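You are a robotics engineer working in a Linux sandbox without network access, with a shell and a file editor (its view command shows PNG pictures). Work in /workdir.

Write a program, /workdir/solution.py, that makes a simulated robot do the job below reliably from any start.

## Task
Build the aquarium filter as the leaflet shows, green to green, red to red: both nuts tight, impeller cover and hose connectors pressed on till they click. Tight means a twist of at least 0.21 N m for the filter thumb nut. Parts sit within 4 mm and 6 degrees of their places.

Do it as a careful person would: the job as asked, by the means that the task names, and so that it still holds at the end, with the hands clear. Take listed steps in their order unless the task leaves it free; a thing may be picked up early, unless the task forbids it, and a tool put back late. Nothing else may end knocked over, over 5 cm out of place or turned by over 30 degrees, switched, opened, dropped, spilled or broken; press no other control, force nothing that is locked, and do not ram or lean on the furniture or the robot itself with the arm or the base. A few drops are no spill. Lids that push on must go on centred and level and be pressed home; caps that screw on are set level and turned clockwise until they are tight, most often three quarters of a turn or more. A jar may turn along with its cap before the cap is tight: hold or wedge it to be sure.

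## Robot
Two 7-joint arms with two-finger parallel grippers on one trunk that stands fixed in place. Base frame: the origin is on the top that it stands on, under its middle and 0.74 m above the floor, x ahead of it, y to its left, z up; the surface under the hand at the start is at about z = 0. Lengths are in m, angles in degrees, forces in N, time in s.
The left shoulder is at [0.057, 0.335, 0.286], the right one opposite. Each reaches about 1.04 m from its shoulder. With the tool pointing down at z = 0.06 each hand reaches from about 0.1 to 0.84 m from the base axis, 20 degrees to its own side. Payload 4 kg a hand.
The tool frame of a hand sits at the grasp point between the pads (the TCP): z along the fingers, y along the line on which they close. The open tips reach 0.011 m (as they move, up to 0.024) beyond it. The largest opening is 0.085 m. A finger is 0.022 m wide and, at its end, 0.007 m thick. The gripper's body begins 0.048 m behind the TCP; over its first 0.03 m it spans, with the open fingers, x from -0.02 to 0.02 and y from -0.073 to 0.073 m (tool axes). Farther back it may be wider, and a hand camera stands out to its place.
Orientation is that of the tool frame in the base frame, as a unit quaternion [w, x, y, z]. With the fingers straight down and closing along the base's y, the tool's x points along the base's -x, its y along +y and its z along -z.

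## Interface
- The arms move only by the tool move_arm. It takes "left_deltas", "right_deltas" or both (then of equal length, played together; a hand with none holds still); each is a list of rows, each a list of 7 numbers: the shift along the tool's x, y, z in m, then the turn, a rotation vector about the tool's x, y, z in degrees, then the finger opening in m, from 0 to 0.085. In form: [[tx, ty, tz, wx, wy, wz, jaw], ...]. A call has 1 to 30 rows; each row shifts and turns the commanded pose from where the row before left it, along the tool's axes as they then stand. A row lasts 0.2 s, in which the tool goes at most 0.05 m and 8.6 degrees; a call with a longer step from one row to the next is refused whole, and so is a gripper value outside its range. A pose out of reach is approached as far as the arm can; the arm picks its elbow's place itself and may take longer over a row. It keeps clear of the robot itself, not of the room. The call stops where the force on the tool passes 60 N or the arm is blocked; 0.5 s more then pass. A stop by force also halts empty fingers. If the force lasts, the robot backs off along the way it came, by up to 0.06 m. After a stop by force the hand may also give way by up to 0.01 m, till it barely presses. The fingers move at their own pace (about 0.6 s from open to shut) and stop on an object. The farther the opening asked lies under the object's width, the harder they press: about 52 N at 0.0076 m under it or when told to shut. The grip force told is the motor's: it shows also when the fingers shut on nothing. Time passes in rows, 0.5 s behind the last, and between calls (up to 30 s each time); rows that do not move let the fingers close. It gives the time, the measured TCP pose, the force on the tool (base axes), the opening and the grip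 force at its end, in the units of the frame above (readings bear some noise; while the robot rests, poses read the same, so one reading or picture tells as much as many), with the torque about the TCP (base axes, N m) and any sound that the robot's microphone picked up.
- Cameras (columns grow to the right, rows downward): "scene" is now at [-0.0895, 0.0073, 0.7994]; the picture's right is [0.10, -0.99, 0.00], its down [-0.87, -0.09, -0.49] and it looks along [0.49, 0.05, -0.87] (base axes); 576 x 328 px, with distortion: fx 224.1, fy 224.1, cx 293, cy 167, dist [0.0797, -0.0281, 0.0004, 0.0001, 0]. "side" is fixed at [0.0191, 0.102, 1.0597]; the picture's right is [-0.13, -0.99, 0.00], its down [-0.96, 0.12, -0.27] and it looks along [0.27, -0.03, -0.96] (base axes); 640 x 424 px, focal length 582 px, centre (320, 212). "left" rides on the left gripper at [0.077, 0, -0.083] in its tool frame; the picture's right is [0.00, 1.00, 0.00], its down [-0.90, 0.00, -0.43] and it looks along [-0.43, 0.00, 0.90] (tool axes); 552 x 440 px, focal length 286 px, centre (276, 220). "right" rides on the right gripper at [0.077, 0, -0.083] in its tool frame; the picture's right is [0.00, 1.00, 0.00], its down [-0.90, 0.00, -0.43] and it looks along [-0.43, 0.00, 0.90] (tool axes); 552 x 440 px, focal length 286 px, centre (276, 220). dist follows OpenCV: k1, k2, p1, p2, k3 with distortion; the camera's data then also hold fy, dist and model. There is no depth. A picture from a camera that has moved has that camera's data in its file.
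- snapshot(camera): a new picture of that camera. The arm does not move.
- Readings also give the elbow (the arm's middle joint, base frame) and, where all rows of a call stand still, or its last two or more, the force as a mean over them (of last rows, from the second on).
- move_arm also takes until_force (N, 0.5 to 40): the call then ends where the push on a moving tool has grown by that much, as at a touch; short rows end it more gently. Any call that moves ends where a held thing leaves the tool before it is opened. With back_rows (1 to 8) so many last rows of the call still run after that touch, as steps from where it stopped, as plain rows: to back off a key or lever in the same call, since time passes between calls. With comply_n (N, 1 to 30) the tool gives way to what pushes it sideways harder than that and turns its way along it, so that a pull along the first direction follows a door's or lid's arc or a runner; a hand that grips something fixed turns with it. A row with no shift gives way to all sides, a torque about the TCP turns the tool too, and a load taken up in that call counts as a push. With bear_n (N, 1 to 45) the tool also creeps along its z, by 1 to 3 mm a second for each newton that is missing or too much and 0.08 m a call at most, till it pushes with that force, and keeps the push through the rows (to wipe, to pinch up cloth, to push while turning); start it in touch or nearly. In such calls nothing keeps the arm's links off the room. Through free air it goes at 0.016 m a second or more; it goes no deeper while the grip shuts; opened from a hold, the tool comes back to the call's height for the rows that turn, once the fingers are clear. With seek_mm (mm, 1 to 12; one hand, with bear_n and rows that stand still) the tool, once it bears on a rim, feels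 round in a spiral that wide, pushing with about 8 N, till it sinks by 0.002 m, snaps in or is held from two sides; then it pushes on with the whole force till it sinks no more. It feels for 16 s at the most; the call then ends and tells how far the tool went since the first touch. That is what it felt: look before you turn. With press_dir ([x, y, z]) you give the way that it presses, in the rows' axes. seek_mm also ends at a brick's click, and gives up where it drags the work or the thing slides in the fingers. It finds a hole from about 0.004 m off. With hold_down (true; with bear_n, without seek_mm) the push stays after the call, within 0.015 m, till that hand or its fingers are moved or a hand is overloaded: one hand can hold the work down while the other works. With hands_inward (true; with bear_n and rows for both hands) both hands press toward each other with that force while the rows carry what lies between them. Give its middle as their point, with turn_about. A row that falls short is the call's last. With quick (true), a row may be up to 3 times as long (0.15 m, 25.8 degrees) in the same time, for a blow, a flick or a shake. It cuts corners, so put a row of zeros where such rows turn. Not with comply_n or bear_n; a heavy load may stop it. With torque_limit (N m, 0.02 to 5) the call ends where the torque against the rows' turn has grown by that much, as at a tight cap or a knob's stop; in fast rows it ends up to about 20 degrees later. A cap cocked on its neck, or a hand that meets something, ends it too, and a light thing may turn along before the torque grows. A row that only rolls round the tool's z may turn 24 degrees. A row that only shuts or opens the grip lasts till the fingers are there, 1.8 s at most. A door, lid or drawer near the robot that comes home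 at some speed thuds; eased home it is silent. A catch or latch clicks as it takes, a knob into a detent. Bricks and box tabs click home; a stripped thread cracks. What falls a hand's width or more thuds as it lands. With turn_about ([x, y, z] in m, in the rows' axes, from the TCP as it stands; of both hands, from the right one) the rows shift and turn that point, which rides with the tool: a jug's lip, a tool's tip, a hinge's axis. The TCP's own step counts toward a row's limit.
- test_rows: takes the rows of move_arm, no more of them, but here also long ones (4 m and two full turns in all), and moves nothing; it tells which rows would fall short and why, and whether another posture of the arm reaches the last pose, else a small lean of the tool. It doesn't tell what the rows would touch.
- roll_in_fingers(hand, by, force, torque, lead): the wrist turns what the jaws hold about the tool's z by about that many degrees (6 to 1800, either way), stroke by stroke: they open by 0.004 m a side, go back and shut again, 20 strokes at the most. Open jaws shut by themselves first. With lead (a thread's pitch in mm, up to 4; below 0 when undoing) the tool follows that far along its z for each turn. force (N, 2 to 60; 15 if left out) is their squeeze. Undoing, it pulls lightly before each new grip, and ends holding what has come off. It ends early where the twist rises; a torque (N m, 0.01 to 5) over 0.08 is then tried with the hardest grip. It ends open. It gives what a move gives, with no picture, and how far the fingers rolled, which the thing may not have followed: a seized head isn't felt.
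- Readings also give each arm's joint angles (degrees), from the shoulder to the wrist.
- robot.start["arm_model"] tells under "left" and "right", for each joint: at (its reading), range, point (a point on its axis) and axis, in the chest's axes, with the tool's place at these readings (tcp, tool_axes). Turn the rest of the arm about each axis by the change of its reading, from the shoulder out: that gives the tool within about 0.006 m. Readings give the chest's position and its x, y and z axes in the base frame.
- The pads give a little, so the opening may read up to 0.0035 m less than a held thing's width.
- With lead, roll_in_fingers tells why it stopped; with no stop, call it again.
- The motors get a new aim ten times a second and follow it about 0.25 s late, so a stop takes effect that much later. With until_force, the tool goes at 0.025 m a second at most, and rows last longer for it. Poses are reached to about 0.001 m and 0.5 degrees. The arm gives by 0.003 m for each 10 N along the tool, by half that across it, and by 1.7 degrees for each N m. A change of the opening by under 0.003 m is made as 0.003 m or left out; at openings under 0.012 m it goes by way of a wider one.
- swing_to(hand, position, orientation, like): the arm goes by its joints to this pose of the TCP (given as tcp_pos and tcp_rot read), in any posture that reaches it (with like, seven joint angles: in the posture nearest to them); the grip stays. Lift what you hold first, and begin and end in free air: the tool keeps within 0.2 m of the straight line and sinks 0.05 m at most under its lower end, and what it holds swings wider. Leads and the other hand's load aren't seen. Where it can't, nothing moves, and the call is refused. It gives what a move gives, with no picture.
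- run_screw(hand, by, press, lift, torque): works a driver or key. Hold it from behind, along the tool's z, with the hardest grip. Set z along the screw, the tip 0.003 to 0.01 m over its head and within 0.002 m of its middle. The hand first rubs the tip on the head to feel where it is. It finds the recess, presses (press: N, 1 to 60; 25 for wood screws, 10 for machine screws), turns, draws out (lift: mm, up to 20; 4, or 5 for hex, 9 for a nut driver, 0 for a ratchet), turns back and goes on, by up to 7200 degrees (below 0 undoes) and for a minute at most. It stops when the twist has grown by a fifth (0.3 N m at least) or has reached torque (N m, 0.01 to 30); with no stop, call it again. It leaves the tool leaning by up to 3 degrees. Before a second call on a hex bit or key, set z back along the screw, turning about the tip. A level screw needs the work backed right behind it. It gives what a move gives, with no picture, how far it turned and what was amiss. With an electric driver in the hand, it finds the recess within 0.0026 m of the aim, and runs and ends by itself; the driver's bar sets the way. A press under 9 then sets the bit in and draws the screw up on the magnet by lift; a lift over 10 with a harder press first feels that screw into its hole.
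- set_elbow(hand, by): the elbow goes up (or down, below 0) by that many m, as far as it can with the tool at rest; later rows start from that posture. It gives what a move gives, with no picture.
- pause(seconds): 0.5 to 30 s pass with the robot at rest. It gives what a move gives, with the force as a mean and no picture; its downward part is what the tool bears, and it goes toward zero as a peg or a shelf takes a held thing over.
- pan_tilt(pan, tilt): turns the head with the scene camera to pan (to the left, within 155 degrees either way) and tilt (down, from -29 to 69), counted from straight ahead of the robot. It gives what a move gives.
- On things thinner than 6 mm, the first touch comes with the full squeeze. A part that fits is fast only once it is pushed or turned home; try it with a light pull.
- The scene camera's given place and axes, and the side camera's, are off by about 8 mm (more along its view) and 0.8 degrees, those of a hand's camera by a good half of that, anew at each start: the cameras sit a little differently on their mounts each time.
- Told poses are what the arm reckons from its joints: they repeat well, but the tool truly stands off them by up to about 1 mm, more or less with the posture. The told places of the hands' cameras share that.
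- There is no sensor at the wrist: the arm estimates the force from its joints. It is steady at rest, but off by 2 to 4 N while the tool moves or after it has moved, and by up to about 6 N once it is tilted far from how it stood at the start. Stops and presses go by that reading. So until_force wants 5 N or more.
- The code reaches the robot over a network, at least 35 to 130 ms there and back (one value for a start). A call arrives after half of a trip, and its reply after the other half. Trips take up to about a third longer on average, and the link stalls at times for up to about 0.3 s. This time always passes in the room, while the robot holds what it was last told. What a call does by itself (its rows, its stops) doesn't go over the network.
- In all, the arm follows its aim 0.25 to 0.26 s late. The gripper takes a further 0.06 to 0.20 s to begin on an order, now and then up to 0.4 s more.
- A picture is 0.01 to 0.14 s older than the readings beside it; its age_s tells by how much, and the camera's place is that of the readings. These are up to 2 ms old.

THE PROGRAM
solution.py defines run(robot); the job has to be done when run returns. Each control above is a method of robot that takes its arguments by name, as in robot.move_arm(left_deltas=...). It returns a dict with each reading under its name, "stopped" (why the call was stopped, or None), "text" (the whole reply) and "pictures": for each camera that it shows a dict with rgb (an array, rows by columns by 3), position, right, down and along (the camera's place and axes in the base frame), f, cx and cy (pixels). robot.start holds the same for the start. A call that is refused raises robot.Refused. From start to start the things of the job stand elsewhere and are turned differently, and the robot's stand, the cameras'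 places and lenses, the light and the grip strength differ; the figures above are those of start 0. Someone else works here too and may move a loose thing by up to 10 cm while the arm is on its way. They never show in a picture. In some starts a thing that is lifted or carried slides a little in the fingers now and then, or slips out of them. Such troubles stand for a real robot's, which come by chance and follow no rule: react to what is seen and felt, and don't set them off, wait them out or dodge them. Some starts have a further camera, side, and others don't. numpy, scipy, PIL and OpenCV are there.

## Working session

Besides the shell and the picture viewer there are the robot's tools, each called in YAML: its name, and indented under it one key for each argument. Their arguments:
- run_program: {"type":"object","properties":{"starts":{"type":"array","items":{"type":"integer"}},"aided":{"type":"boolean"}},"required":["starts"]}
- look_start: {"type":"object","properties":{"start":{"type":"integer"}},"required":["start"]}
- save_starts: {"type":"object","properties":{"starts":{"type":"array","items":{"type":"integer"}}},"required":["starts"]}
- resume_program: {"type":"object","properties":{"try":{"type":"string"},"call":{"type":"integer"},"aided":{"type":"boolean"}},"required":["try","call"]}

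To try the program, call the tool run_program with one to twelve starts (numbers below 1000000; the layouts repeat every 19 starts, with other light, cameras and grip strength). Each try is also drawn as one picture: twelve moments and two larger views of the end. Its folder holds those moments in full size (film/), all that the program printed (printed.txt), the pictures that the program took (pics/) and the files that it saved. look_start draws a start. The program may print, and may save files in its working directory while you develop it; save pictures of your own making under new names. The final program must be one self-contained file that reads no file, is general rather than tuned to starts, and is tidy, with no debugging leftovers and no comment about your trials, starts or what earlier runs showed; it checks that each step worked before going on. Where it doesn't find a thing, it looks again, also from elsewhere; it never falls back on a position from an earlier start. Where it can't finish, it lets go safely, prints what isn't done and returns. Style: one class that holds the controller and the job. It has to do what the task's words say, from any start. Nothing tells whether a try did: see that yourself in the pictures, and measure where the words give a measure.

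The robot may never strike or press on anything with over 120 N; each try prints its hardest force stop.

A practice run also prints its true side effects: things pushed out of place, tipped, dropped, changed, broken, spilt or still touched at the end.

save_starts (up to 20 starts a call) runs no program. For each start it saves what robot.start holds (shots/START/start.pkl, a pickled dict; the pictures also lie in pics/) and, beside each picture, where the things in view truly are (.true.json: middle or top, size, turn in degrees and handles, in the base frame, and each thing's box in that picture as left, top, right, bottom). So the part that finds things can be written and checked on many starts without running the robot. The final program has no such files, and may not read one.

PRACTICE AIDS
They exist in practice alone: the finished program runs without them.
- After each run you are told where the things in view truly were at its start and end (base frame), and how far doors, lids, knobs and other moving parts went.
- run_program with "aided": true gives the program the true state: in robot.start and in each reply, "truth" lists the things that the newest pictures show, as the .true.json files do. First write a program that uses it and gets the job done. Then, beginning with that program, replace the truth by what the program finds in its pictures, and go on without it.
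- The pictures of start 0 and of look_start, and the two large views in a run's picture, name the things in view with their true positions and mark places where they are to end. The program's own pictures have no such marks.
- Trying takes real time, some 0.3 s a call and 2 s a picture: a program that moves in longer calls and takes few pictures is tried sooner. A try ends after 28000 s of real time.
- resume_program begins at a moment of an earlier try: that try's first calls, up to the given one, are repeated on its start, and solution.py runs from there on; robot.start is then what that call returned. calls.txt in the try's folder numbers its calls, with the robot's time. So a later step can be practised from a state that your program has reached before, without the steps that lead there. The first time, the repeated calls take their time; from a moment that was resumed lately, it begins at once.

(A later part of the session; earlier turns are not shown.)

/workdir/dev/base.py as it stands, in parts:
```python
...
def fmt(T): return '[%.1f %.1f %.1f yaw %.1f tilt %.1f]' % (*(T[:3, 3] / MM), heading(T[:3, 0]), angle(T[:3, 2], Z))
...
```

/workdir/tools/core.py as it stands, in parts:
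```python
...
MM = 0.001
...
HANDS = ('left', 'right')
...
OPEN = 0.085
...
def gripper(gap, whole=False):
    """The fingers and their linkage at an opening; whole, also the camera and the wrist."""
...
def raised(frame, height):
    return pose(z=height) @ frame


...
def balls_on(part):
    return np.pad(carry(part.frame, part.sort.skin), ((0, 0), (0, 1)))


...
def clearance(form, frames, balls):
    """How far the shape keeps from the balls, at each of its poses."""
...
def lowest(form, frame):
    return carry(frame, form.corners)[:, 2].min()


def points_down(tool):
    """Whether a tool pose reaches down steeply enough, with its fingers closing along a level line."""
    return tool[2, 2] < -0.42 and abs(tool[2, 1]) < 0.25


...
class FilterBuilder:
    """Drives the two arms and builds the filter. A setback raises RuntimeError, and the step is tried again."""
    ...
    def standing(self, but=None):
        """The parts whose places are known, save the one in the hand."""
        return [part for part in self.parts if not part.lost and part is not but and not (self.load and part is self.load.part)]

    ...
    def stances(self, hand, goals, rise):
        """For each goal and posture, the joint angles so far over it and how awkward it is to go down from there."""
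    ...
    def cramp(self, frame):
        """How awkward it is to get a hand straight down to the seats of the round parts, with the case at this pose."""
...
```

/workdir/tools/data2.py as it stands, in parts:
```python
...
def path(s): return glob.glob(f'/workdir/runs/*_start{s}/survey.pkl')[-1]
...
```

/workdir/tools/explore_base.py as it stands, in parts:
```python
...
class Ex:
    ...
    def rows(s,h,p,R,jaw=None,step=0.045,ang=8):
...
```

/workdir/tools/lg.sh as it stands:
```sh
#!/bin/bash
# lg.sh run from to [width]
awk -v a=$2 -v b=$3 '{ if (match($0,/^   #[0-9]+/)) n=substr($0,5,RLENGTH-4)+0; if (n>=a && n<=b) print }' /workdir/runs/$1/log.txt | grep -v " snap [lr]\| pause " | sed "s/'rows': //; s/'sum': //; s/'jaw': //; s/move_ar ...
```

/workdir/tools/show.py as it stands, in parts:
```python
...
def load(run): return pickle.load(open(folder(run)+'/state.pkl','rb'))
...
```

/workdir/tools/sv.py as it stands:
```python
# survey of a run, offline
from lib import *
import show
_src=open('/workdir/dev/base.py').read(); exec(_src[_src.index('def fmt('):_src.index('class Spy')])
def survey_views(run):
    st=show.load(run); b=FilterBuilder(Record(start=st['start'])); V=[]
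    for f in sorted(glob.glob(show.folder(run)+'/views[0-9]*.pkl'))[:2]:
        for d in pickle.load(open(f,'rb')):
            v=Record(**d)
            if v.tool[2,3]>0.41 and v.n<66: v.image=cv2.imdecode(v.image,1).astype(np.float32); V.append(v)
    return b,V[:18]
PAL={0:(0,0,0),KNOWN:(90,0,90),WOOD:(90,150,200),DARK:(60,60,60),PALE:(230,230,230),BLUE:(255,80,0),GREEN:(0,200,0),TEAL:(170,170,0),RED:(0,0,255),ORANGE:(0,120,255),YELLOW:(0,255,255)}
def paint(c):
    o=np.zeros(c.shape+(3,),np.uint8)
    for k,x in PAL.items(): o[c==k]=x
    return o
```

View /workdir/view/a.png

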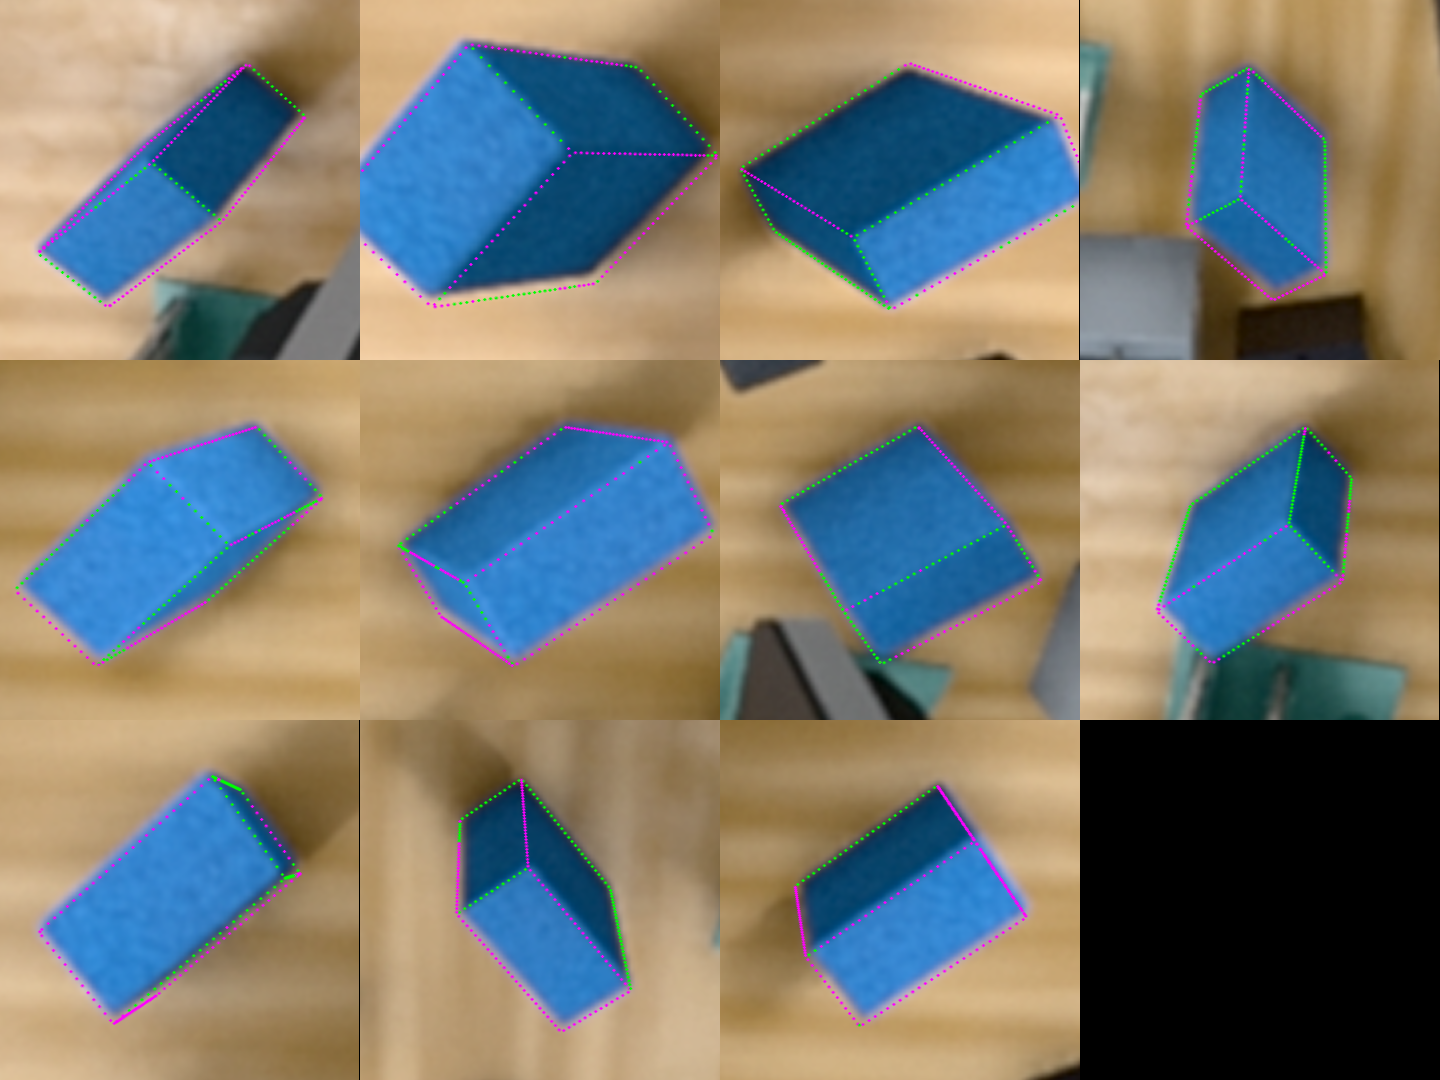

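```bash
cd /workdir && sed -n '62p' runs/017_start89/log.txt; tools/lg.sh 017_start89 58 112 230; cat tools/dbg2.py
```

```text
stock 32s case [282.8 -250.4 0.0 yaw -89.9 tilt 0.0]; lid [426.5 -356.2 0.0 yaw -80.4 tilt 0.0]; carbon cartridge [382.1 -130.6 0.0 yaw 25.6 tilt 0.1]; blue foam [139.1 67.3 -0.3 yaw -132.0 tilt 0.0]; black foam [405.1 -6.2 -0.3 yaw 58.8 tilt 0.0]; stand [280.1 -25.4 0.0 yaw -95.4 tilt 0.0]; grid [283.7 23.4 5.0 yaw -95.6 tilt 2.3]; grid [282.1 -22.7 5.0 yaw -95.6 tilt 3.8]; cover [160.7 -414.4 0.0 yaw 90.0 tilt 0.0]; nut [342.8 -661.3 0.0 yaw -0.0 tilt 0.0]; nut [156.8 -577.5 0.0 yaw 0.0 tilt 0.0]; impeller [465.8 -103.4 0.0 yaw -9.5 tilt 0.0]; red connector [163.2 -272.0 15.8 yaw -60.2 tilt 102.4]; green connector [153.4 -308.5 15.8 yaw 149.9 tilt 100.9];
calib 0.94 (5.69 -0.60 -2.19 | 0.13 -0.06 -0.49) [1.13 1.07 1.02]
stock 32s case [282.8 -250.4 0.0 yaw -89.9 tilt 0.0]; lid [426.5 -356.2 0.0 yaw -80.4 tilt 0.0]; carbon cartridge [382.1 -130.6 0.0 yaw 25.6 tilt 0.1]; blue foam [139.1 67.3 -0.3 yaw -132.0 tilt 0.0]; black foam [405.1 -6.2 -0.3 y
===== make_room #58
===== clear_round_case #58
pick red connector left lean 0 fits False cost 2.0 cpu 38
 #59 t169 swing_to l {[0.157, -0.245, 0.2]} -> [156.6, -245.9, 199.6] F [0.7, -0.5, -0.6] gap 85.2 0N 
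 #60 t170 l {3, [-48.2, 21.2, 83.6, 0.0, -0.0, -0.0], 66.0} -> [156.1, -245.5, 100.9] F [-0.8, -0.1, 0.1] gap 66.4 0N 
track red connector score 0.74 fill 0.97 n 78 (-0.19 -0.80 0.76 | 1.44 0.41 -0.22) [162.1 -271.7 15.9 yaw 49.6 tilt 101.3] ERR 0.0 0.5 0.2 tilt 101/101 
 #63 t172 l {2, [-20.6, 9.9, 38.1, -0.4, -0.2, -1.4], 66.0} -> [155.3, -245.1, 56.5] F [0.5, 0.9, -1.1] gap 66.4 0N 
track red connector score 0.68 fill 0.97 n 114 (0.29 -0.44 -0.41 | -0.58 0.51 0.10) [162.1 -272.1 16.4 yaw 48.7 tilt 101.2] ERR 0.2 0.3 0.8 tilt 101/101 
 #66 t175 l {1, [-1.3, 0.0, 2.1, -0.5, 0.1, 0.6], 66.0} -> [156.7, -246.1, 53.8] F [-0.2, 0.3, 0.7] gap 66.4 0N 
 #67 t176 l {'until_force': 8, 6, [-10.8, 4.3, 18.7], 66.0} -> [155.7, -245.6, 31.7] F [-0.4, -0.3, 0.0] gap 66.4 0N 
 #68 t178 l {1, [0.0, 0.0, 0.0], 44.0} -> [155.8, -245.5, 32.5] F [-0.4, -0.8, 0.4] gap 48.0 18N 
 #69 t179 l {3, [14.7, -5.8, -25.5], 44.0} -> [155.5, -245.1, 62.2] F [-0.2, 0.0, -0.5] gap 48.0 18N 
load red connector score 0.61 fill 0.91 n 100 tries 1 change (1.97 -0.47 -2.05 | 0.10 0.26 -0.04) ERR -1.5 1.4 4.0 tilt 101/101 BAD
set down [130.1 -193.5 20.1 yaw 18.7 tilt 101.2]
 #72 test l 6 every row is in reach
 #73 t182 l {5, [16.1, 70.8, -45.8, -14.7, 5.8, 25.5], 44.0} -> [138.8, -167.2, 95.5] F [-0.3, -2.0, 0.8] gap 48.0 18N 
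convey True cpu 0.0
 #74 t183 l {1, [-10.9, 4.3, 19.0, 0.0, 0.0, -0.0], 44.0} -> [138.6, -167.5, 72.6] F [1.4, -0.3, 1.0] gap 48.0 18N 
load red connector score 0.61 fill 0.98 n 100 tries 1 change (-0.81 -0.42 1.21 | 0.04 -0.07 -0.21) ERR -0.3 0.5 1.9 tilt 101/101
 #77 t186 l {4, [-16.3, 7.2, 28.5, -0.0, 0.1, 0.2], 44.0} -> [138.4, -166.3, 39.1] F [-0.9, -0.1, 0.4] gap 48.0 18N 
 #78 t188 l {'until_force': 6, 9, [-4.4, 1.8, 7.6], 44.0} -> [138.4, -166.5, 32.7] F [0.0, 1.3, 3.9] gap 48.0 18N 
 TRUTH #79 red hose connector now [0.132, -0.171, 0.011] 50.0 101 was [0.15, -0.252, 0.011]
 #79 t190 l {1, [0.0, 0.0, 0.0], 55.0} -> [138.5, -166.4, 32.7] F [-0.4, -0.3, -0.5] gap 55.6 0N 
 #80 t191 l {3, [14.7, -5.8, -25.5], 55.0} -> [138.7, -166.3, 60.8] F [0.2, -0.6, -0.5] gap 55.6 0N 
 #81 t193 l {1, [14.7, -5.8, -25.5], 85.0} -> [138.7, -166.1, 90.7] F [-0.9, 0.1, -1.5] gap 85.2 0N 
pick cover right lean 45 fits False cost 2.0 cpu 41
 #82 t197 l {4, [53.6, -21.3, -93.0], 85.0} -> [138.7, -165.4, 200.4] F [-0.2, 0.8, 0.1] gap 85.2 0N 
 #83 t207 swing_to l {[0.15, 0.72, 0.42]} -> [150.5, 720.2, 420.2] F [-0.5, 0.7, -0.9] gap 85.2 0N 
 #84 t210 swing_to r {[0.166, -0.423, 0.2]} -> [166.0, -422.5, 199.4] F [-0.2, 2.5, -1.1] gap 85.2 0N 
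 #85 t211 r {4, [74.3, -0.0, 74.3], 62.0} -> [165.6, -422.3, 94.1] F [0.3, 1.4, -0.5] gap 62.0 0N 
track cover score 0.78 fill 0.99 n 147 (0.59 0.83 0.55 | 0.00 -0.00 0.00) [159.7 -414.3 0.6 yaw 120.0 tilt 0.0] ERR -0.3 -0.3 0.1 tilt 0/0 
 #88 t214 r {2, [31.0, 0.8, 31.8, -0.0, -0.0, 0.0], 62.0} -> [164.3, -422.3, 50.1] F [0.8, 0.3, -1.6] gap 62.0 0N 
track cover score 0.72 fill 0.99 n 136 (-0.70 -0.17 0.12 | 0.00 -0.01 0.00) [160.2 -414.8 0.7 yaw 120.0 tilt 0.0] ERR 0.2 -0.8 0.2 tilt 0/0 
 #91 t216 r {1, [2.5, -0.2, 1.5, -0.0, -0.0, 0.0], 62.0} -> [165.2, -422.9, 47.2] F [-0.3, 2.0, 0.5] gap 62.0 0N 
 #92 t218 r {'until_force': 8, 6, [15.6, -0.0, 15.6], 62.0} -> [165.8, -423.4, 25.6] F [-0.3, 0.5, -2.0] gap 62.0 0N 
 #93 t219 r {1, [0.0, 0.0, 0.0], 40.0} -> [165.8, -423.4, 25.7] F [0.1, 0.4, -1.5] gap 43.6 17N 
 #94 t220 r {3, [-21.2, 0.0, -21.2], 40.0} -> [165.1, -422.9, 55.4] F [0.9, 1.5, -1.7] gap 43.6 17N 
load cover score 0.78 fill 0.99 n 108 tries 1 change (-0.14 0.02 0.54 | 0.05 -1.18 -0.14) ERR -0.0 -0.2 1.2 tilt 1/0
set down [249.9 -499.7 0.5 yaw 120.1 tilt 1.2]
 #97 test r 7 every row is in reach
 #98 t224 r {8, [79.5, -35.2, -89.3], 40.0} -> [255.4, -509.6, 62.8] F [-0.1, 1.9, -1.9] gap 43.6 17N 
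convey True cpu 0.0
 #99 t225 r {1, [-2.1, 0.0, -2.1, 0.0, -0.0, -0.0], 40.0} -> [255.3, -509.6, 65.8] F [0.7, 2.6, -2.2] gap 43.6 17N 
load cover score 0.83 fill 0.99 n 108 tries 1 change (0.00 -0.04 -0.04 | 0.00 -0.12 -0.00) ERR -0.1 -0.5 0.3 tilt 1/0
 #102 t228 r {4, [24.7, 0.0, 24.8, -0.0, 0.1, 0.0], 40.0} -> [255.3, -509.1, 30.4] F [-0.5, 0.3, 0.5] gap 43.6 17N 
 #103 t230 r {'until_force': 6, 9, [6.4, -0.0, 6.4], 40.0} -> [255.7, -509.5, 25.7] F [-1.2, -1.2, 0.3] gap 43.6 17N STOP row 9 (right hand): force 
 TRUTH #104 impeller cover now [0.25, -0.5, 0.017] -103.0 0 was [0.16, -0.414, 0.017]
 #104 t231 r {1, [0.0, 0.0, 0.0], 51.0} -> [255.6, -509.4, 25.6] F [-1.3, -1.0, 0.0] gap 50.8 0N 
 #105 t232 r {3, [-21.2, 0.0, -21.3], 51.0} -> [255.4, -509.0, 56.1] F [0.0, 0.2, -1.7] gap 50.8 0N 
 #106 t234 r {1, [-21.2, 0.0, -21.3], 85.0} -> [255.1, -509.1, 85.6] F [0.2, 2.2, -1.7] gap 85.2 0N 
SETBACK #106 no hand can take the green connector
 #108 t239 r {8, [-80.7, 0.3, -81.2], 85.0} -> [254.9, -509.6, 201.1] F [0.9, 2.2, -2.0] gap 85.2 0N 
 #109 t240 r {1, [0.0, 0.0, 0.0], 85.0} -> [254.9, -509.6, 200.6] F [0.8, 2.1, -1.9] gap 85.2 0N 
SETBACK #109 no hand can take the green connector
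 #111 t246 r {1, [0.0, 0.0, 0.0], 85.0} -> [254.9, -509.6, 200.7] F [0.9, 2.1, -1.9] gap 85.2 0N 
 #112 t246 r {1, [0.0, 0.0, 0.0], 85.0} -> [254.9, -509.6, 200.7] F [0.9, 2.1, -1.9] gap 85.2 0N 
SETBACK #112 no hand can take the green connector
from plan1 import *
import collections
def ready(s,name,idx=0):
    b=cached(s); p=[p for p in b.parts if p.name==name][idx]
    for n,x,z in LEAFLET:
        if n==name: seat=pose(x*MM,0,z*MM); break
        q=[q for q in b.parts if q.name==n][0]; b.parts=[r for r in b.parts if r is not q]; b.filter.sort=with_part(b.filter.sort,q.sort,pose(x*MM,0,z*MM))
    return b,p,seat
def why(s,name,idx=0,top=8):
    b,p,seat=ready(s,name,idx); print(s,name,fmt(p.frame)); rows=[]
    for grip in p.sort.grips:
        for k,t in enumerate([p.frame@t@grip.frame for t in p.sort.twins]):
            if not points_down(t): continue
            t2=raised(t,max(0,MM-lowest(gripper(grip.width),t))); whole=gripper(min(OPEN,grip.width+.008),True)
            if lowest(whole,t2)<0: continue
            fr=[raised(t2,h) for h in (0,.02,.05,.1,.17)]
            for h in HANDS:
                c=b.stances(h,[t2],0.16)[1].min()
                r=dict(parts=clearance(whole,fr,b.things(p)).min(),body0=clearance(whole,fr[:2],b.bodies[h]).min(),body=clearance(whole,fr,b.bodies[h]).min())
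                rows.append((min(r['parts'],r['body0']-.005)-(0.05 if c>20 else 0),h[0],grip.lean,grip.fits,'toolz',t2[:3,2].round(2),'x',t2[:3,0].round(1),'cost %.1f'%c,{a:round(x/MM) for a,x in r.items()}))
    for r in sorted(rows,key=lambda r:-r[0])[:top]: print('  ',*r[1:])
if __name__=='__main__':
  for a in sys.argv[1:]:
    s,name,*i=a.split(':'); why(int(s),name,int(i[0]) if i else 0)
```

View /workdir/runs/017_start89/film.png

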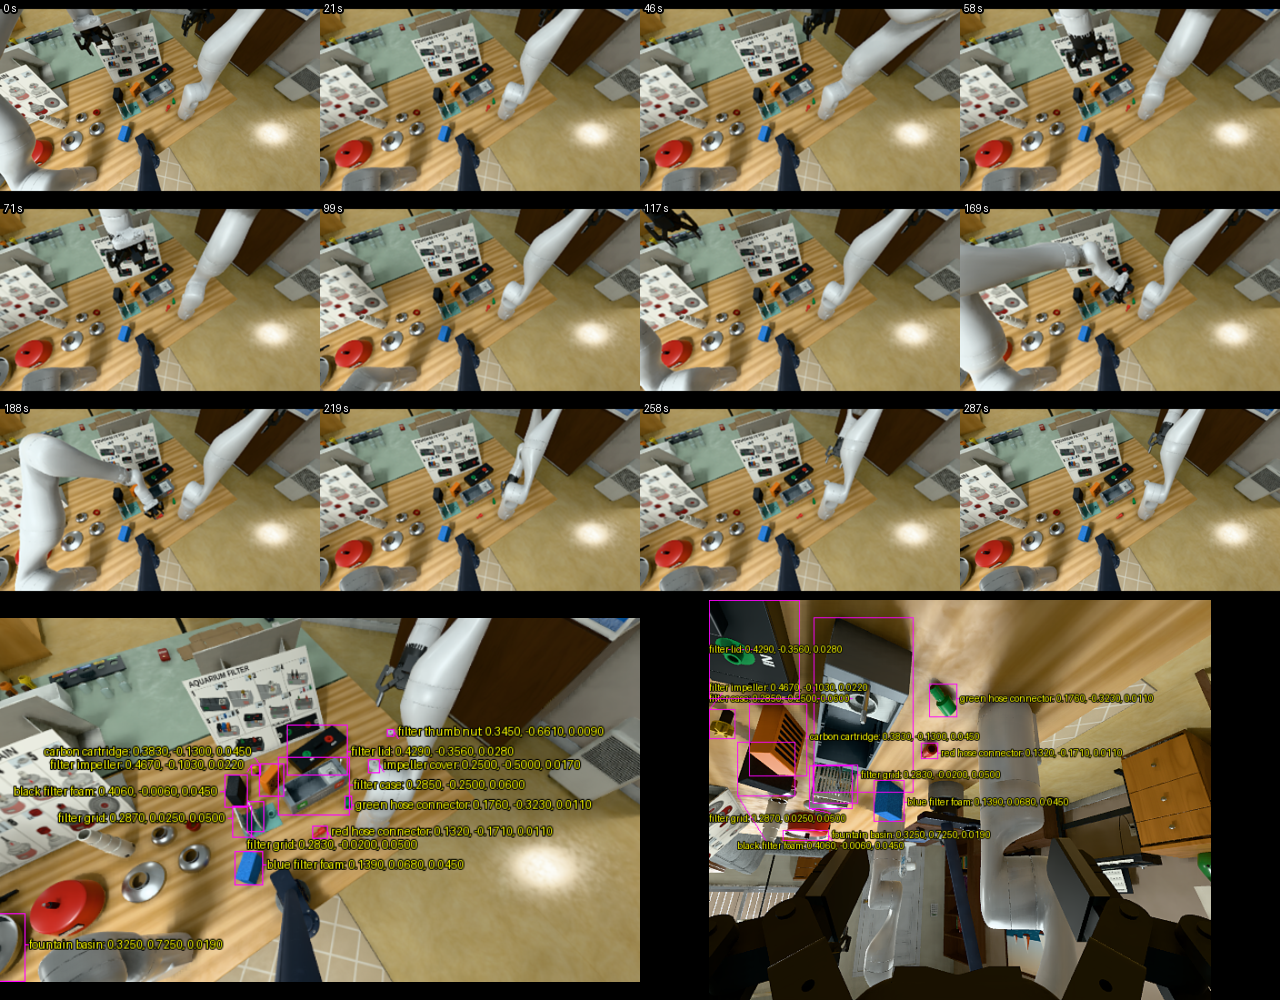

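```bash
cd /workdir && cat > tools/st.py <<'EOF'
# builder in the final state of a run
from sv import *
def final(run):
    st=show.load(run); b=FilterBuilder(Record(start=st['start'])); b.clutter,b.spots,b.cameras=st['clutter'],st['spots'],st['cameras']
    left=list(st['parts']); keep=[]
    for p in b.parts:
        k=next((k for k,q in enumerate(left) if q[0]==p.name),None)
        if k is not None: _,p.frame,p.lost=left.pop(k); keep.append(p)
    b.parts=keep; return b
def part(b,name): return [p for p in b.parts if p.name==name][0]
def why(b,p,top=10):
    print(p.name,fmt(p.frame)); rows=[]
    for grip in p.sort.grips:
        for k,t in enumerate([p.frame@t@grip.frame for t in p.sort.twins]):
            if not points_down(t): continue
            t2=raised(t,max(0,MM-lowest(gripper(grip.width),t))); whole=gripper(min(OPEN,grip.width+.008),True)
            if lowest(whole,t2)<0: continue
            fr=[raised(t2,h) for h in (0,.02,.05,.1,.17)]
            for h in HANDS:
                c=b.stances(h,[t2],0.16)[1].min()
                r=dict(parts=min((clearance(whole,fr,balls_on(q)).min(),q.name) for q in b.standing(p)),clutter=(clearance(whole,fr,b.clutter).min(),''),body0=(clearance(whole,fr[:2],b.bodies[h]).min(),''),body=(clearance(whole,fr,b.bodies[h]).min(),''))
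                rows.append((min(r['parts'][0],r['clutter'][0],r['body'][0]-.002)-(0.02 if c>20 else 0),h[0],grip.lean,'w%.0f'%(grip.width/MM),grip.fits,'toolz',t2[:3,2].round(2),'x',t2[:3,0].round(1),'cost %.1f'%c,{a:(round(x/MM),n) if n else round(x/MM) for a,(x,n) in r.items()}))
    for r in sorted(rows,key=lambda r:-r[0])[:top]: print('  ',*r[1:])
EOF
cat > /tmp/t1.py <<'EOF'
import sys; sys.path.insert(0,'/workdir/tools')
from st import *
b=final('017_start89'); why(b,part(b,'green connector'),16); print(b.cramp(b.filter.frame))
b=final('017_start86'); why(b,part(b,'impeller'),12)
EOF
python3 /tmp/t1.py; tools/lg.sh 017_start86 58 112 230; tools/lg.sh 017_start86 330 366 230
```

```text
green connector [153.4 -308.5 15.8 yaw 149.9 tilt 100.9]
   l 100 w24 False toolz [-0.01  0.01 -1.  ] x [ 0.9 -0.5 -0. ] cost 3.6 {'parts': (18, 'case'), 'clutter': 40, 'body0': 3, 'body': 0}
   l 15 w48 False toolz [-0.29 -0.13 -0.95] x [-0.4 -0.9  0.3] cost 0.3 {'parts': (-16, 'case'), 'clutter': 40, 'body0': 19, 'body': 19}
   l 15 w48 False toolz [-0.29 -0.13 -0.95] x [ 0.4  0.9 -0.3] cost 0.5 {'parts': (-16, 'case'), 'clutter': 40, 'body0': 19, 'body': 19}
   l 15 w48 False toolz [-0.29 -0.13 -0.95] x [-0.4 -0.9  0.3] cost 0.3 {'parts': (-16, 'case'), 'clutter': 40, 'body0': 17, 'body': 17}
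   l 15 w48 False toolz [-0.29 -0.13 -0.95] x [ 0.4  0.9 -0.3] cost 0.5 {'parts': (-16, 'case'), 'clutter': 40, 'body0': 17, 'body': 17}
   r 100 w24 False toolz [-0.01  0.01 -1.  ] x [ 0.9 -0.5 -0. ] cost inf {'parts': (18, 'case'), 'clutter': 40, 'body0': 5, 'body': 5}
   l 0 w48 False toolz [-0.39 -0.35 -0.85] x [ 0.4  0.8 -0.5] cost 0.4 {'parts': (-18, 'case'), 'clutter': 40, 'body0': 28, 'body': 28}
   r 0 w48 False toolz [-0.39 -0.35 -0.85] x [ 0.4  0.8 -0.5] cost 2.1 {'parts': (-18, 'case'), 'clutter': 40, 'body0': 28, 'body': 28}
   l 0 w48 False toolz [-0.39 -0.35 -0.85] x [-0.4 -0.8  0.5] cost 0.4 {'parts': (-18, 'case'), 'clutter': 40, 'body0': 28, 'body': 28}
   r 0 w48 False toolz [-0.39 -0.35 -0.85] x [-0.4 -0.8  0.5] cost 2.5 {'parts': (-18, 'case'), 'clutter': 40, 'body0': 28, 'body': 28}
   l 15 w48 False toolz [-0.47 -0.55 -0.69] x [ 0.2  0.7 -0.7] cost 0.4 {'parts': (-19, 'case'), 'clutter': 40, 'body0': 30, 'body': 30}
   r 15 w48 False toolz [-0.47 -0.55 -0.69] x [ 0.2  0.7 -0.7] cost 1.1 {'parts': (-19, 'case'), 'clutter': 40, 'body0': 30, 'body': 30}
   l 15 w48 False toolz [-0.47 -0.55 -0.69] x [-0.2 -0.7  0.7] cost 0.4 {'parts': (-19, 'case'), 'clutter': 40, 'body0': 30, 'body': 30}
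   r 15 w48 False toolz [-0.47 -0.55 -0.69] x [-0.2 -0.7  0.7] cost 1.7 {'parts': (-19, 'case'), 'clutter': 40, 'body0': 30, 'body': 30}
   l 15 w48 False toolz [-0.47 -0.55 -0.69] x [ 0.2  0.7 -0.7] cost 0.4 {'parts': (-20, 'case'), 'clutter': 40, 'body0': 31, 'body': 31}
   r 15 w48 False toolz [-0.47 -0.55 -0.69] x [ 0.2  0.7 -0.7] cost 1.0 {'parts': (-20, 'case'), 'clutter': 40, 'body0': 31, 'body': 31}
3.4761222121158175
impeller [463.5 57.1 7.3 yaw -77.6 tilt 74.8]
   l 75 w14 False toolz [ 0.06 -0.   -1.  ] x [ 0.  1. -0.] cost 0.4 {'parts': (40, 'black foam'), 'clutter': -23, 'body0': 40, 'body': 40}
   r 75 w14 False toolz [ 0.06 -0.   -1.  ] x [ 0.  1. -0.] cost 0.2 {'parts': (40, 'black foam'), 'clutter': -23, 'body0': 40, 'body': 40}
   l 75 w14 False toolz [ 0.06 -0.   -1.  ] x [-0. -1.  0.] cost 0.2 {'parts': (40, 'black foam'), 'clutter': -23, 'body0': 40, 'body': 40}
   r 75 w14 False toolz [ 0.06 -0.   -1.  ] x [-0. -1.  0.] cost 0.5 {'parts': (40, 'black foam'), 'clutter': -23, 'body0': 40, 'body': 40}
   l 90 w28 False toolz [ 0.06 -0.26 -0.96] x [ 0.   1.  -0.3] cost 0.3 {'parts': (34, 'black foam'), 'clutter': -24, 'body0': 40, 'body': 40}
   r 90 w28 False toolz [ 0.06 -0.26 -0.96] x [ 0.   1.  -0.3] cost 0.2 {'parts': (34, 'black foam'), 'clutter': -24, 'body0': 40, 'body': 40}
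   l 90 w28 False toolz [ 0.06 -0.26 -0.96] x [-0.  -1.   0.3] cost 0.3 {'parts': (40, 'black foam'), 'clutter': -24, 'body0': 40, 'body': 40}
   r 90 w28 False toolz [ 0.06 -0.26 -0.96] x [-0.  -1.   0.3] cost 0.5 {'parts': (40, 'black foam'), 'clutter': -24, 'body0': 40, 'body': 40}
   l 75 w28 False toolz [ 0.06 -0.   -1.  ] x [ 0.  1. -0.] cost 0.4 {'parts': (36, 'cover'), 'clutter': -24, 'body0': 40, 'body': 40}
   r 75 w28 False toolz [ 0.06 -0.   -1.  ] x [ 0.  1. -0.] cost 0.2 {'parts': (36, 'cover'), 'clutter': -24, 'body0': 40, 'body': 40}
   l 75 w28 False toolz [ 0.06 -0.   -1.  ] x [-0. -1.  0.] cost 0.2 {'parts': (36, 'cover'), 'clutter': -24, 'body0': 40, 'body': 40}
   r 75 w28 False toolz [ 0.06 -0.   -1.  ] x [-0. -1.  0.] cost 0.4 {'parts': (36, 'cover'), 'clutter': -24, 'body0': 40, 'body': 40}
calib 0.89 (-0.04 0.67 -0.54 | -0.10 0.22 -0.45) [1.11 1.06 1.03]
stock 31s case [229.3 -88.7 0.0 yaw -91.6 tilt 0.0]; lid [391.3 -147.1 0.0 yaw -100.7 tilt 0.0]; carbon cartridge [331.9 314.0 0.0 yaw 94.9 tilt 0.0]; blue foam [304.0 166.0 -0.3 yaw 82.3 tilt 0.0]; black foam [408.5 206.6 -0.3 ya
===== make_room #58
===== clear_round_case #58
===== impeller #58
pick impeller left lean 0 fits True cost 2.6 cpu 35
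 #59 t162 swing_to l {[0.454, 0.066, 0.2]} -> [454.9, 66.0, 200.2] F [0.5, 0.9, 0.3] gap 85.3 0N 
 #60 t164 l {2, [-0.0, -0.0, 70.0], 44.0} -> [454.1, 66.5, 129.7] F [1.6, 0.2, -1.2] gap 43.5 0N 
track impeller score 0.81 fill 0.98 n 164 (-0.76 0.18 -0.01 | -0.00 -0.00 1.57) [453.8 66.7 -0.0 yaw -22.3 tilt 0.0] ERR -0.2 -0.3 -0.5 tilt 0/0 
 #63 t166 l {2, [0.8, 0.2, 45.0, 0.0, -0.0, -1.6], 44.0} -> [453.4, 66.7, 85.0] F [1.4, -0.4, 0.7] gap 43.5 0N 
track impeller score 0.78 fill 0.95 n 204 (0.03 0.17 0.07 | -0.00 -0.00 0.26) [453.9 66.8 0.1 yaw -22.0 tilt 0.0] ERR -0.2 -0.2 -0.4 tilt 0/0 
 #66 t168 l {1, [-0.0, 0.2, 2.9, 0.0, -0.0, -0.3], 44.0} -> [453.5, 67.0, 81.8] F [1.4, -0.2, 0.2] gap 43.5 0N 
 #67 t170 l {'until_force': 8, 6, [0.0, 0.0, 22.0], 44.0} -> [453.8, 66.4, 59.7] F [1.5, 0.4, 0.6] gap 43.5 0N 
 #68 t171 l {1, [0.0, 0.0, 0.0], 23.5} -> [453.8, 66.4, 59.8] F [1.4, 0.5, 0.5] gap 25.5 19N 
 #69 t172 l {3, [-0.0, -0.0, -30.0], 23.5} -> [453.5, 66.9, 90.0] F [0.8, -0.2, -2.0] gap 25.5 19N 
load impeller score 0.76 fill 0.88 n 180 tries 1 change (-0.20 -0.09 -0.31 | -0.15 0.34 0.12) ERR 0.6 -0.1 0.6 tilt 0/0
 #72 test l 17 every row is in reach
 #73 t175 l {22, [263.3, -71.0, -110.4, -0.2, -0.4, -110.5], 23.5} -> [451.8, 65.0, 140.0] F [2.3, 0.3, -1.6] gap 23.1 0N STOP row 4 (left hand): the held thing left the tool; the commanded pose is now the measured one 
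SETBACK #73 row 4 (left hand): the held thing left the tool; the commanded pose is now the measured one
 TRUTH #75 filter impeller now [0.463, 0.037, 0.012] -5.0 76 was [0.454, 0.067, 0.022]
 #75 t178 l {5, [-0.3, -0.1, -60.5], 23.5} -> [451.4, 65.3, 200.5] F [0.7, -0.6, -0.2] gap 23.1 0N 
 #76 t179 l {1, [0.0, 0.0, 0.0], 85.0} -> [451.4, 65.3, 200.1] F [0.4, -0.8, -0.8] gap 84.7 0N 
 #77 t182 swing_to l {[0.411, 0.065, 0.32]} -> [411.7, 65.2, 320.2] F [1.0, 0.8, -1.0] gap 84.7 0N 
 #80 t193 swing_to l {[0.491, 0.065, 0.32]} -> [491.4, 64.4, 320.2] F [1.5, -0.4, 0.2] gap 84.7 0N 
 #83 t199 swing_to l {[0.451, 0.025, 0.32]} -> [451.4, 25.1, 320.1] F [1.8, 1.3, 0.0] gap 84.7 0N 
 #86 t209 swing_to l {[0.451, 0.105, 0.32]} -> [451.3, 104.7, 319.8] F [1.8, -0.1, -0.9] gap 84.7 0N 
stock 4s impeller [463.5 57.1 7.3 yaw -77.6 tilt 74.8];
pick lid left lean 0 fits True cost 1.2 cpu 41
 #89 t220 swing_to l {[0.391, -0.147, 0.2]} -> [390.7, -147.3, 199.4] F [2.9, 0.8, 0.2] gap 84.7 0N 
 #90 t221 l {2, [-0.0, 0.0, 69.7, -0.0, -0.0, 0.0], 61.0} -> [391.2, -146.9, 130.7] F [1.7, -0.6, 0.0] gap 60.9 0N 
track lid score 0.70 fill 0.95 n 464 (-0.23 0.04 0.32 | -0.00 0.02 -0.02) [391.4 -146.9 0.3 yaw -100.7 tilt 0.0] ERR 0.4 0.1 0.1 tilt 0/0 
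 #93 t223 l {2, [0.0, -0.2, 44.7, 0.0, -0.0, 0.0], 61.0} -> [391.4, -147.3, 85.7] F [2.2, 0.8, 0.2] gap 60.9 0N 
track lid score 0.65 fill 0.93 n 435 (-0.06 -0.01 0.43 | -0.02 0.03 -0.02) [391.4 -146.8 0.8 yaw -100.7 tilt 0.1] ERR 0.4 0.2 0.5 tilt 0/0 
 #96 t226 l {1, [0.0, -0.0, 2.6, 0.0, -0.0, 0.0], 61.0} -> [391.5, -147.2, 83.4] F [0.9, -0.5, 1.0] gap 60.9 0N 
 #97 t227 l {'until_force': 8, 6, [-0.0, 0.0, 22.0], 61.0} -> [391.2, -146.4, 60.4] F [1.3, -0.2, 1.1] gap 60.9 0N 
 #98 t229 l {1, [0.0, 0.0, 0.0], 36.0} -> [391.5, -146.3, 61.0] F [-0.1, -0.7, 1.4] gap 43.9 48N 
 #99 t230 l {3, [0.0, -0.0, -30.0], 36.0} -> [391.4, -146.7, 91.1] F [1.2, 0.5, -3.2] gap 43.9 48N 
load lid score 0.67 fill 0.74 n 369 tries 1 change (-0.16 0.12 -0.02 | 0.09 -0.41 -0.03) ERR 0.1 -0.5 0.1 tilt 0/0
set down [369.8 -139.9 0.6 yaw -100.7 tilt 0.4]
 #102 test l 4 every row is in reach
 #103 t233 l {3, [-21.9, -2.8, -22.3], 36.0} -> [370.0, -139.8, 113.2] F [1.9, -0.1, -2.3] gap 43.9 48N 
convey True cpu 0.0
 #104 t233 l {1, [-0.0, 0.0, 12.4], 36.0} -> [370.0, -139.6, 100.5] F [2.0, 0.7, -0.6] gap 43.9 48N 
load lid score 0.71 fill 0.90 n 369 tries 1 change (-0.04 0.02 0.00 | -0.00 0.02 0.01) ERR 0.4 -0.3 0.2 tilt 0/0
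 #107 t236 l {4, [0.0, 0.0, 35.0, 0.0, -0.0, -0.0], 36.0} -> [370.6, -139.5, 65.7] F [-0.2, -0.4, -2.0] gap 43.9 48N 
 #108 t238 l {'until_force': 6, 9, [0.0, 0.0, 9.0], 36.0} -> [370.2, -140.4, 61.1] F [0.4, -0.4, -1.9] gap 43.9 48N STOP row 9 (left hand): force 
 TRUTH #109 filter lid now [0.37, -0.14, 0.028] -101.0 0 was [0.391, -0.147, 0.028]
 #109 t240 l {1, [0.0, 0.0, 0.0], 50.9} -> [370.2, -139.6, 61.2] F [1.5, -0.3, 0.2] gap 51.3 0N 
 #110 t241 l {3, [-0.0, -0.0, -30.0], 50.9} -> [370.2, -139.9, 91.7] F [1.2, -0.1, -1.0] gap 51.3 0N 
 #111 t242 l {1, [-0.0, -0.0, -30.0], 85.0} -> [370.0, -139.7, 121.4] F [0.7, -0.8, 0.1] gap 85.3 0N 
pick lid left lean 0 fits True cost 1.3 cpu 44
 #112 t245 l {3, [-0.0, -0.1, -78.9], 61.0} -> [370.1, -139.9, 199.9] F [0.4, -0.4, -1.8] gap 61.2 0N 
 #330 t471 l {3, [-0.6, -0.1, -78.7, 0.0, -0.0, -0.0], 61.0} -> [369.4, -140.1, 199.5] F [1.0, 0.8, -0.8] gap 61.2 0N 
 #331 t472 swing_to l {[0.37, -0.14, 0.2]} -> [370.3, -140.5, 199.8] F [-0.3, 0.8, -0.9] gap 61.2 0N 
 #332 t473 l {2, [0.2, 0.3, 69.0, -0.0, -0.0, 0.0], 61.0} -> [370.1, -140.0, 130.9] F [0.6, 0.6, 0.1] gap 61.2 0N 
track lid score 0.68 fill 0.95 n 462 (0.38 0.05 -0.16 | 0.02 -0.02 -0.06) [369.9 -140.2 0.5 yaw -101.1 tilt 0.3] ERR -0.0 -0.4 0.3 tilt 0/0 
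 #335 t475 l {2, [0.2, 0.6, 45.2, -0.0, 0.0, 0.1], 61.0} -> [369.8, -140.6, 85.8] F [0.1, -0.2, -1.1] gap 61.2 0N 
track lid score 0.64 fill 0.93 n 435 (-0.10 0.39 0.09 | 0.03 -0.05 -0.02) [370.3 -140.2 0.6 yaw -101.1 tilt 0.2] ERR 0.4 -0.3 0.4 tilt 0/0 
 #338 t478 l {1, [0.4, -0.1, 2.9, -0.0, 0.0, 0.0], 61.0} -> [370.0, -140.6, 83.1] F [1.8, -0.9, -0.1] gap 61.2 0N 
 #339 t479 l {'until_force': 8, 6, [0.1, 0.1, 22.0, 0.0, 0.0, -0.0], 61.0} -> [369.8, -140.2, 60.6] F [1.9, -0.4, 1.2] gap 61.2 0N 
 #340 t481 l {1, [0.0, 0.0, 0.0, 0.0, 0.0, -0.0], 36.0} -> [370.9, -140.2, 60.7] F [0.7, -0.4, -0.2] gap 43.9 48N 
 #341 t482 l {3, [-0.1, -0.1, -30.0, 0.0, 0.0, -0.0], 36.0} -> [369.4, -140.8, 90.4] F [2.6, -0.6, -1.4] gap 36.4 0N STOP row 3 (left hand): the held thing left the tool; the commanded pose is now the measured one 
SETBACK #341 row 3 (left hand): the held thing left the tool; the commanded pose is now the measured one
 #343 t486 l {8, [-0.5, -0.8, -109.6], 36.0} -> [369.1, -140.9, 200.4] F [1.6, 0.3, -1.9] gap 36.4 0N 
 #344 t487 l {1, [0.0, 0.0, 0.0], 85.0} -> [369.0, -140.8, 200.2] F [1.6, 0.4, -1.7] gap 85.3 0N 
pick cover left lean 0 fits True cost 1.1 cpu 67
 #345 t491 swing_to l {[0.369, 0.044, 0.2]} -> [369.0, 44.4, 199.8] F [0.8, 0.0, 0.1] gap 85.3 0N 
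 #346 t492 l {3, [-0.0, 0.0, 84.0, -0.0, -0.0, 0.0], 34.0} -> [368.9, 44.5, 115.3] F [1.1, 0.1, 0.8] gap 33.7 0N 
track cover score 0.84 fill 0.99 n 137 (0.17 -0.55 0.23 | -0.00 -0.00 -0.00) [369.3 44.8 0.2 yaw 150.0 tilt 0.0] ERR 0.3 -0.2 -0.3 tilt 0/0 
 #349 t494 l {2, [-0.2, -0.5, 44.8, 0.0, -0.0, 0.0], 34.0} -> [369.4, 45.4, 70.9] F [1.5, -0.2, 0.1] gap 33.7 0N 
track cover score 0.79 fill 0.99 n 150 (-0.13 0.01 0.17 | -0.00 -0.00 -0.00) [369.4 44.7 0.4 yaw 150.0 tilt 0.0] ERR 0.4 -0.3 -0.1 tilt 0/0 
 #352 t496 l {1, [0.1, 0.0, 2.8, 0.0, -0.0, 0.0], 34.0} -> [369.4, 45.1, 68.1] F [1.2, -0.3, 1.3] gap 33.7 0N 
 #353 t498 l {'until_force': 8, 6, [-0.0, 0.0, 22.0], 34.0} -> [369.6, 45.0, 46.2] F [1.6, -0.3, 0.4] gap 33.7 0N 
 #354 t499 l {1, [0.0, 0.0, 0.0], 10.0} -> [369.6, 45.0, 46.1] F [1.3, -0.4, 0.5] gap 15.6 26N 
 #355 t500 l {3, [0.0, -0.0, -30.0], 10.0} -> [369.0, 45.0, 76.1] F [1.4, 1.1, -1.6] gap 15.6 26N 
load cover score 0.68 fill 0.99 n 115 tries 1 change (0.23 0.00 -0.56 | -0.13 -0.03 -0.00) ERR 0.4 -0.1 0.3 tilt 0/0
set down [370.0 -50.0 0.1 yaw 120.0 tilt 0.1]
 #358 test l 6 every row is in reach
 #359 t504 l {10, [62.8, 69.2, -21.4, -0.0, 0.0, 30.0], 10.0} -> [370.1, -49.6, 96.9] F [0.2, 0.6, -1.5] gap 15.6 26N 
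convey True cpu 0.0
 #360 t505 l {1, [-0.0, 0.0, 12.3, -0.0, -0.0, 0.0], 10.0} -> [369.7, -49.5, 85.0] F [1.1, -0.6, -0.4] gap 15.6 26N 
load cover score 0.75 fill 0.99 n 115 tries 1 change (0.19 -0.01 -0.34 | 0.09 0.03 -0.00) ERR -0.1 -0.7 0.6 tilt 0/0
 #363 t508 l {4, [-0.2, -0.0, 35.3, -0.1, -0.0, 0.0], 10.0} -> [370.7, -51.2, 80.8] F [-8.6, 12.5, 57.5] gap 15.6 26N 
 #364 t508 l {4, [-1.9, -0.0, 30.7, -0.2, -0.4, -0.0], 10.0} -> [370.7, -51.1, 80.9] F [-0.1, 0.8, 1.5] gap 15.6 26N STOP stops so far: 1, the hardest at 70 N | row 2 (left hand): the force on the tool passed its limit at 70 N (th
SETBACK #364 row 2 (left hand): the force on the tool passed its limit at 70 N (the readings are from after the stop); the commanded pose is now the measured one
set down [370.0 -50.0 0.0 yaw 120.0 tilt 0.0]
 #366 test l 4 every row is in reach
```

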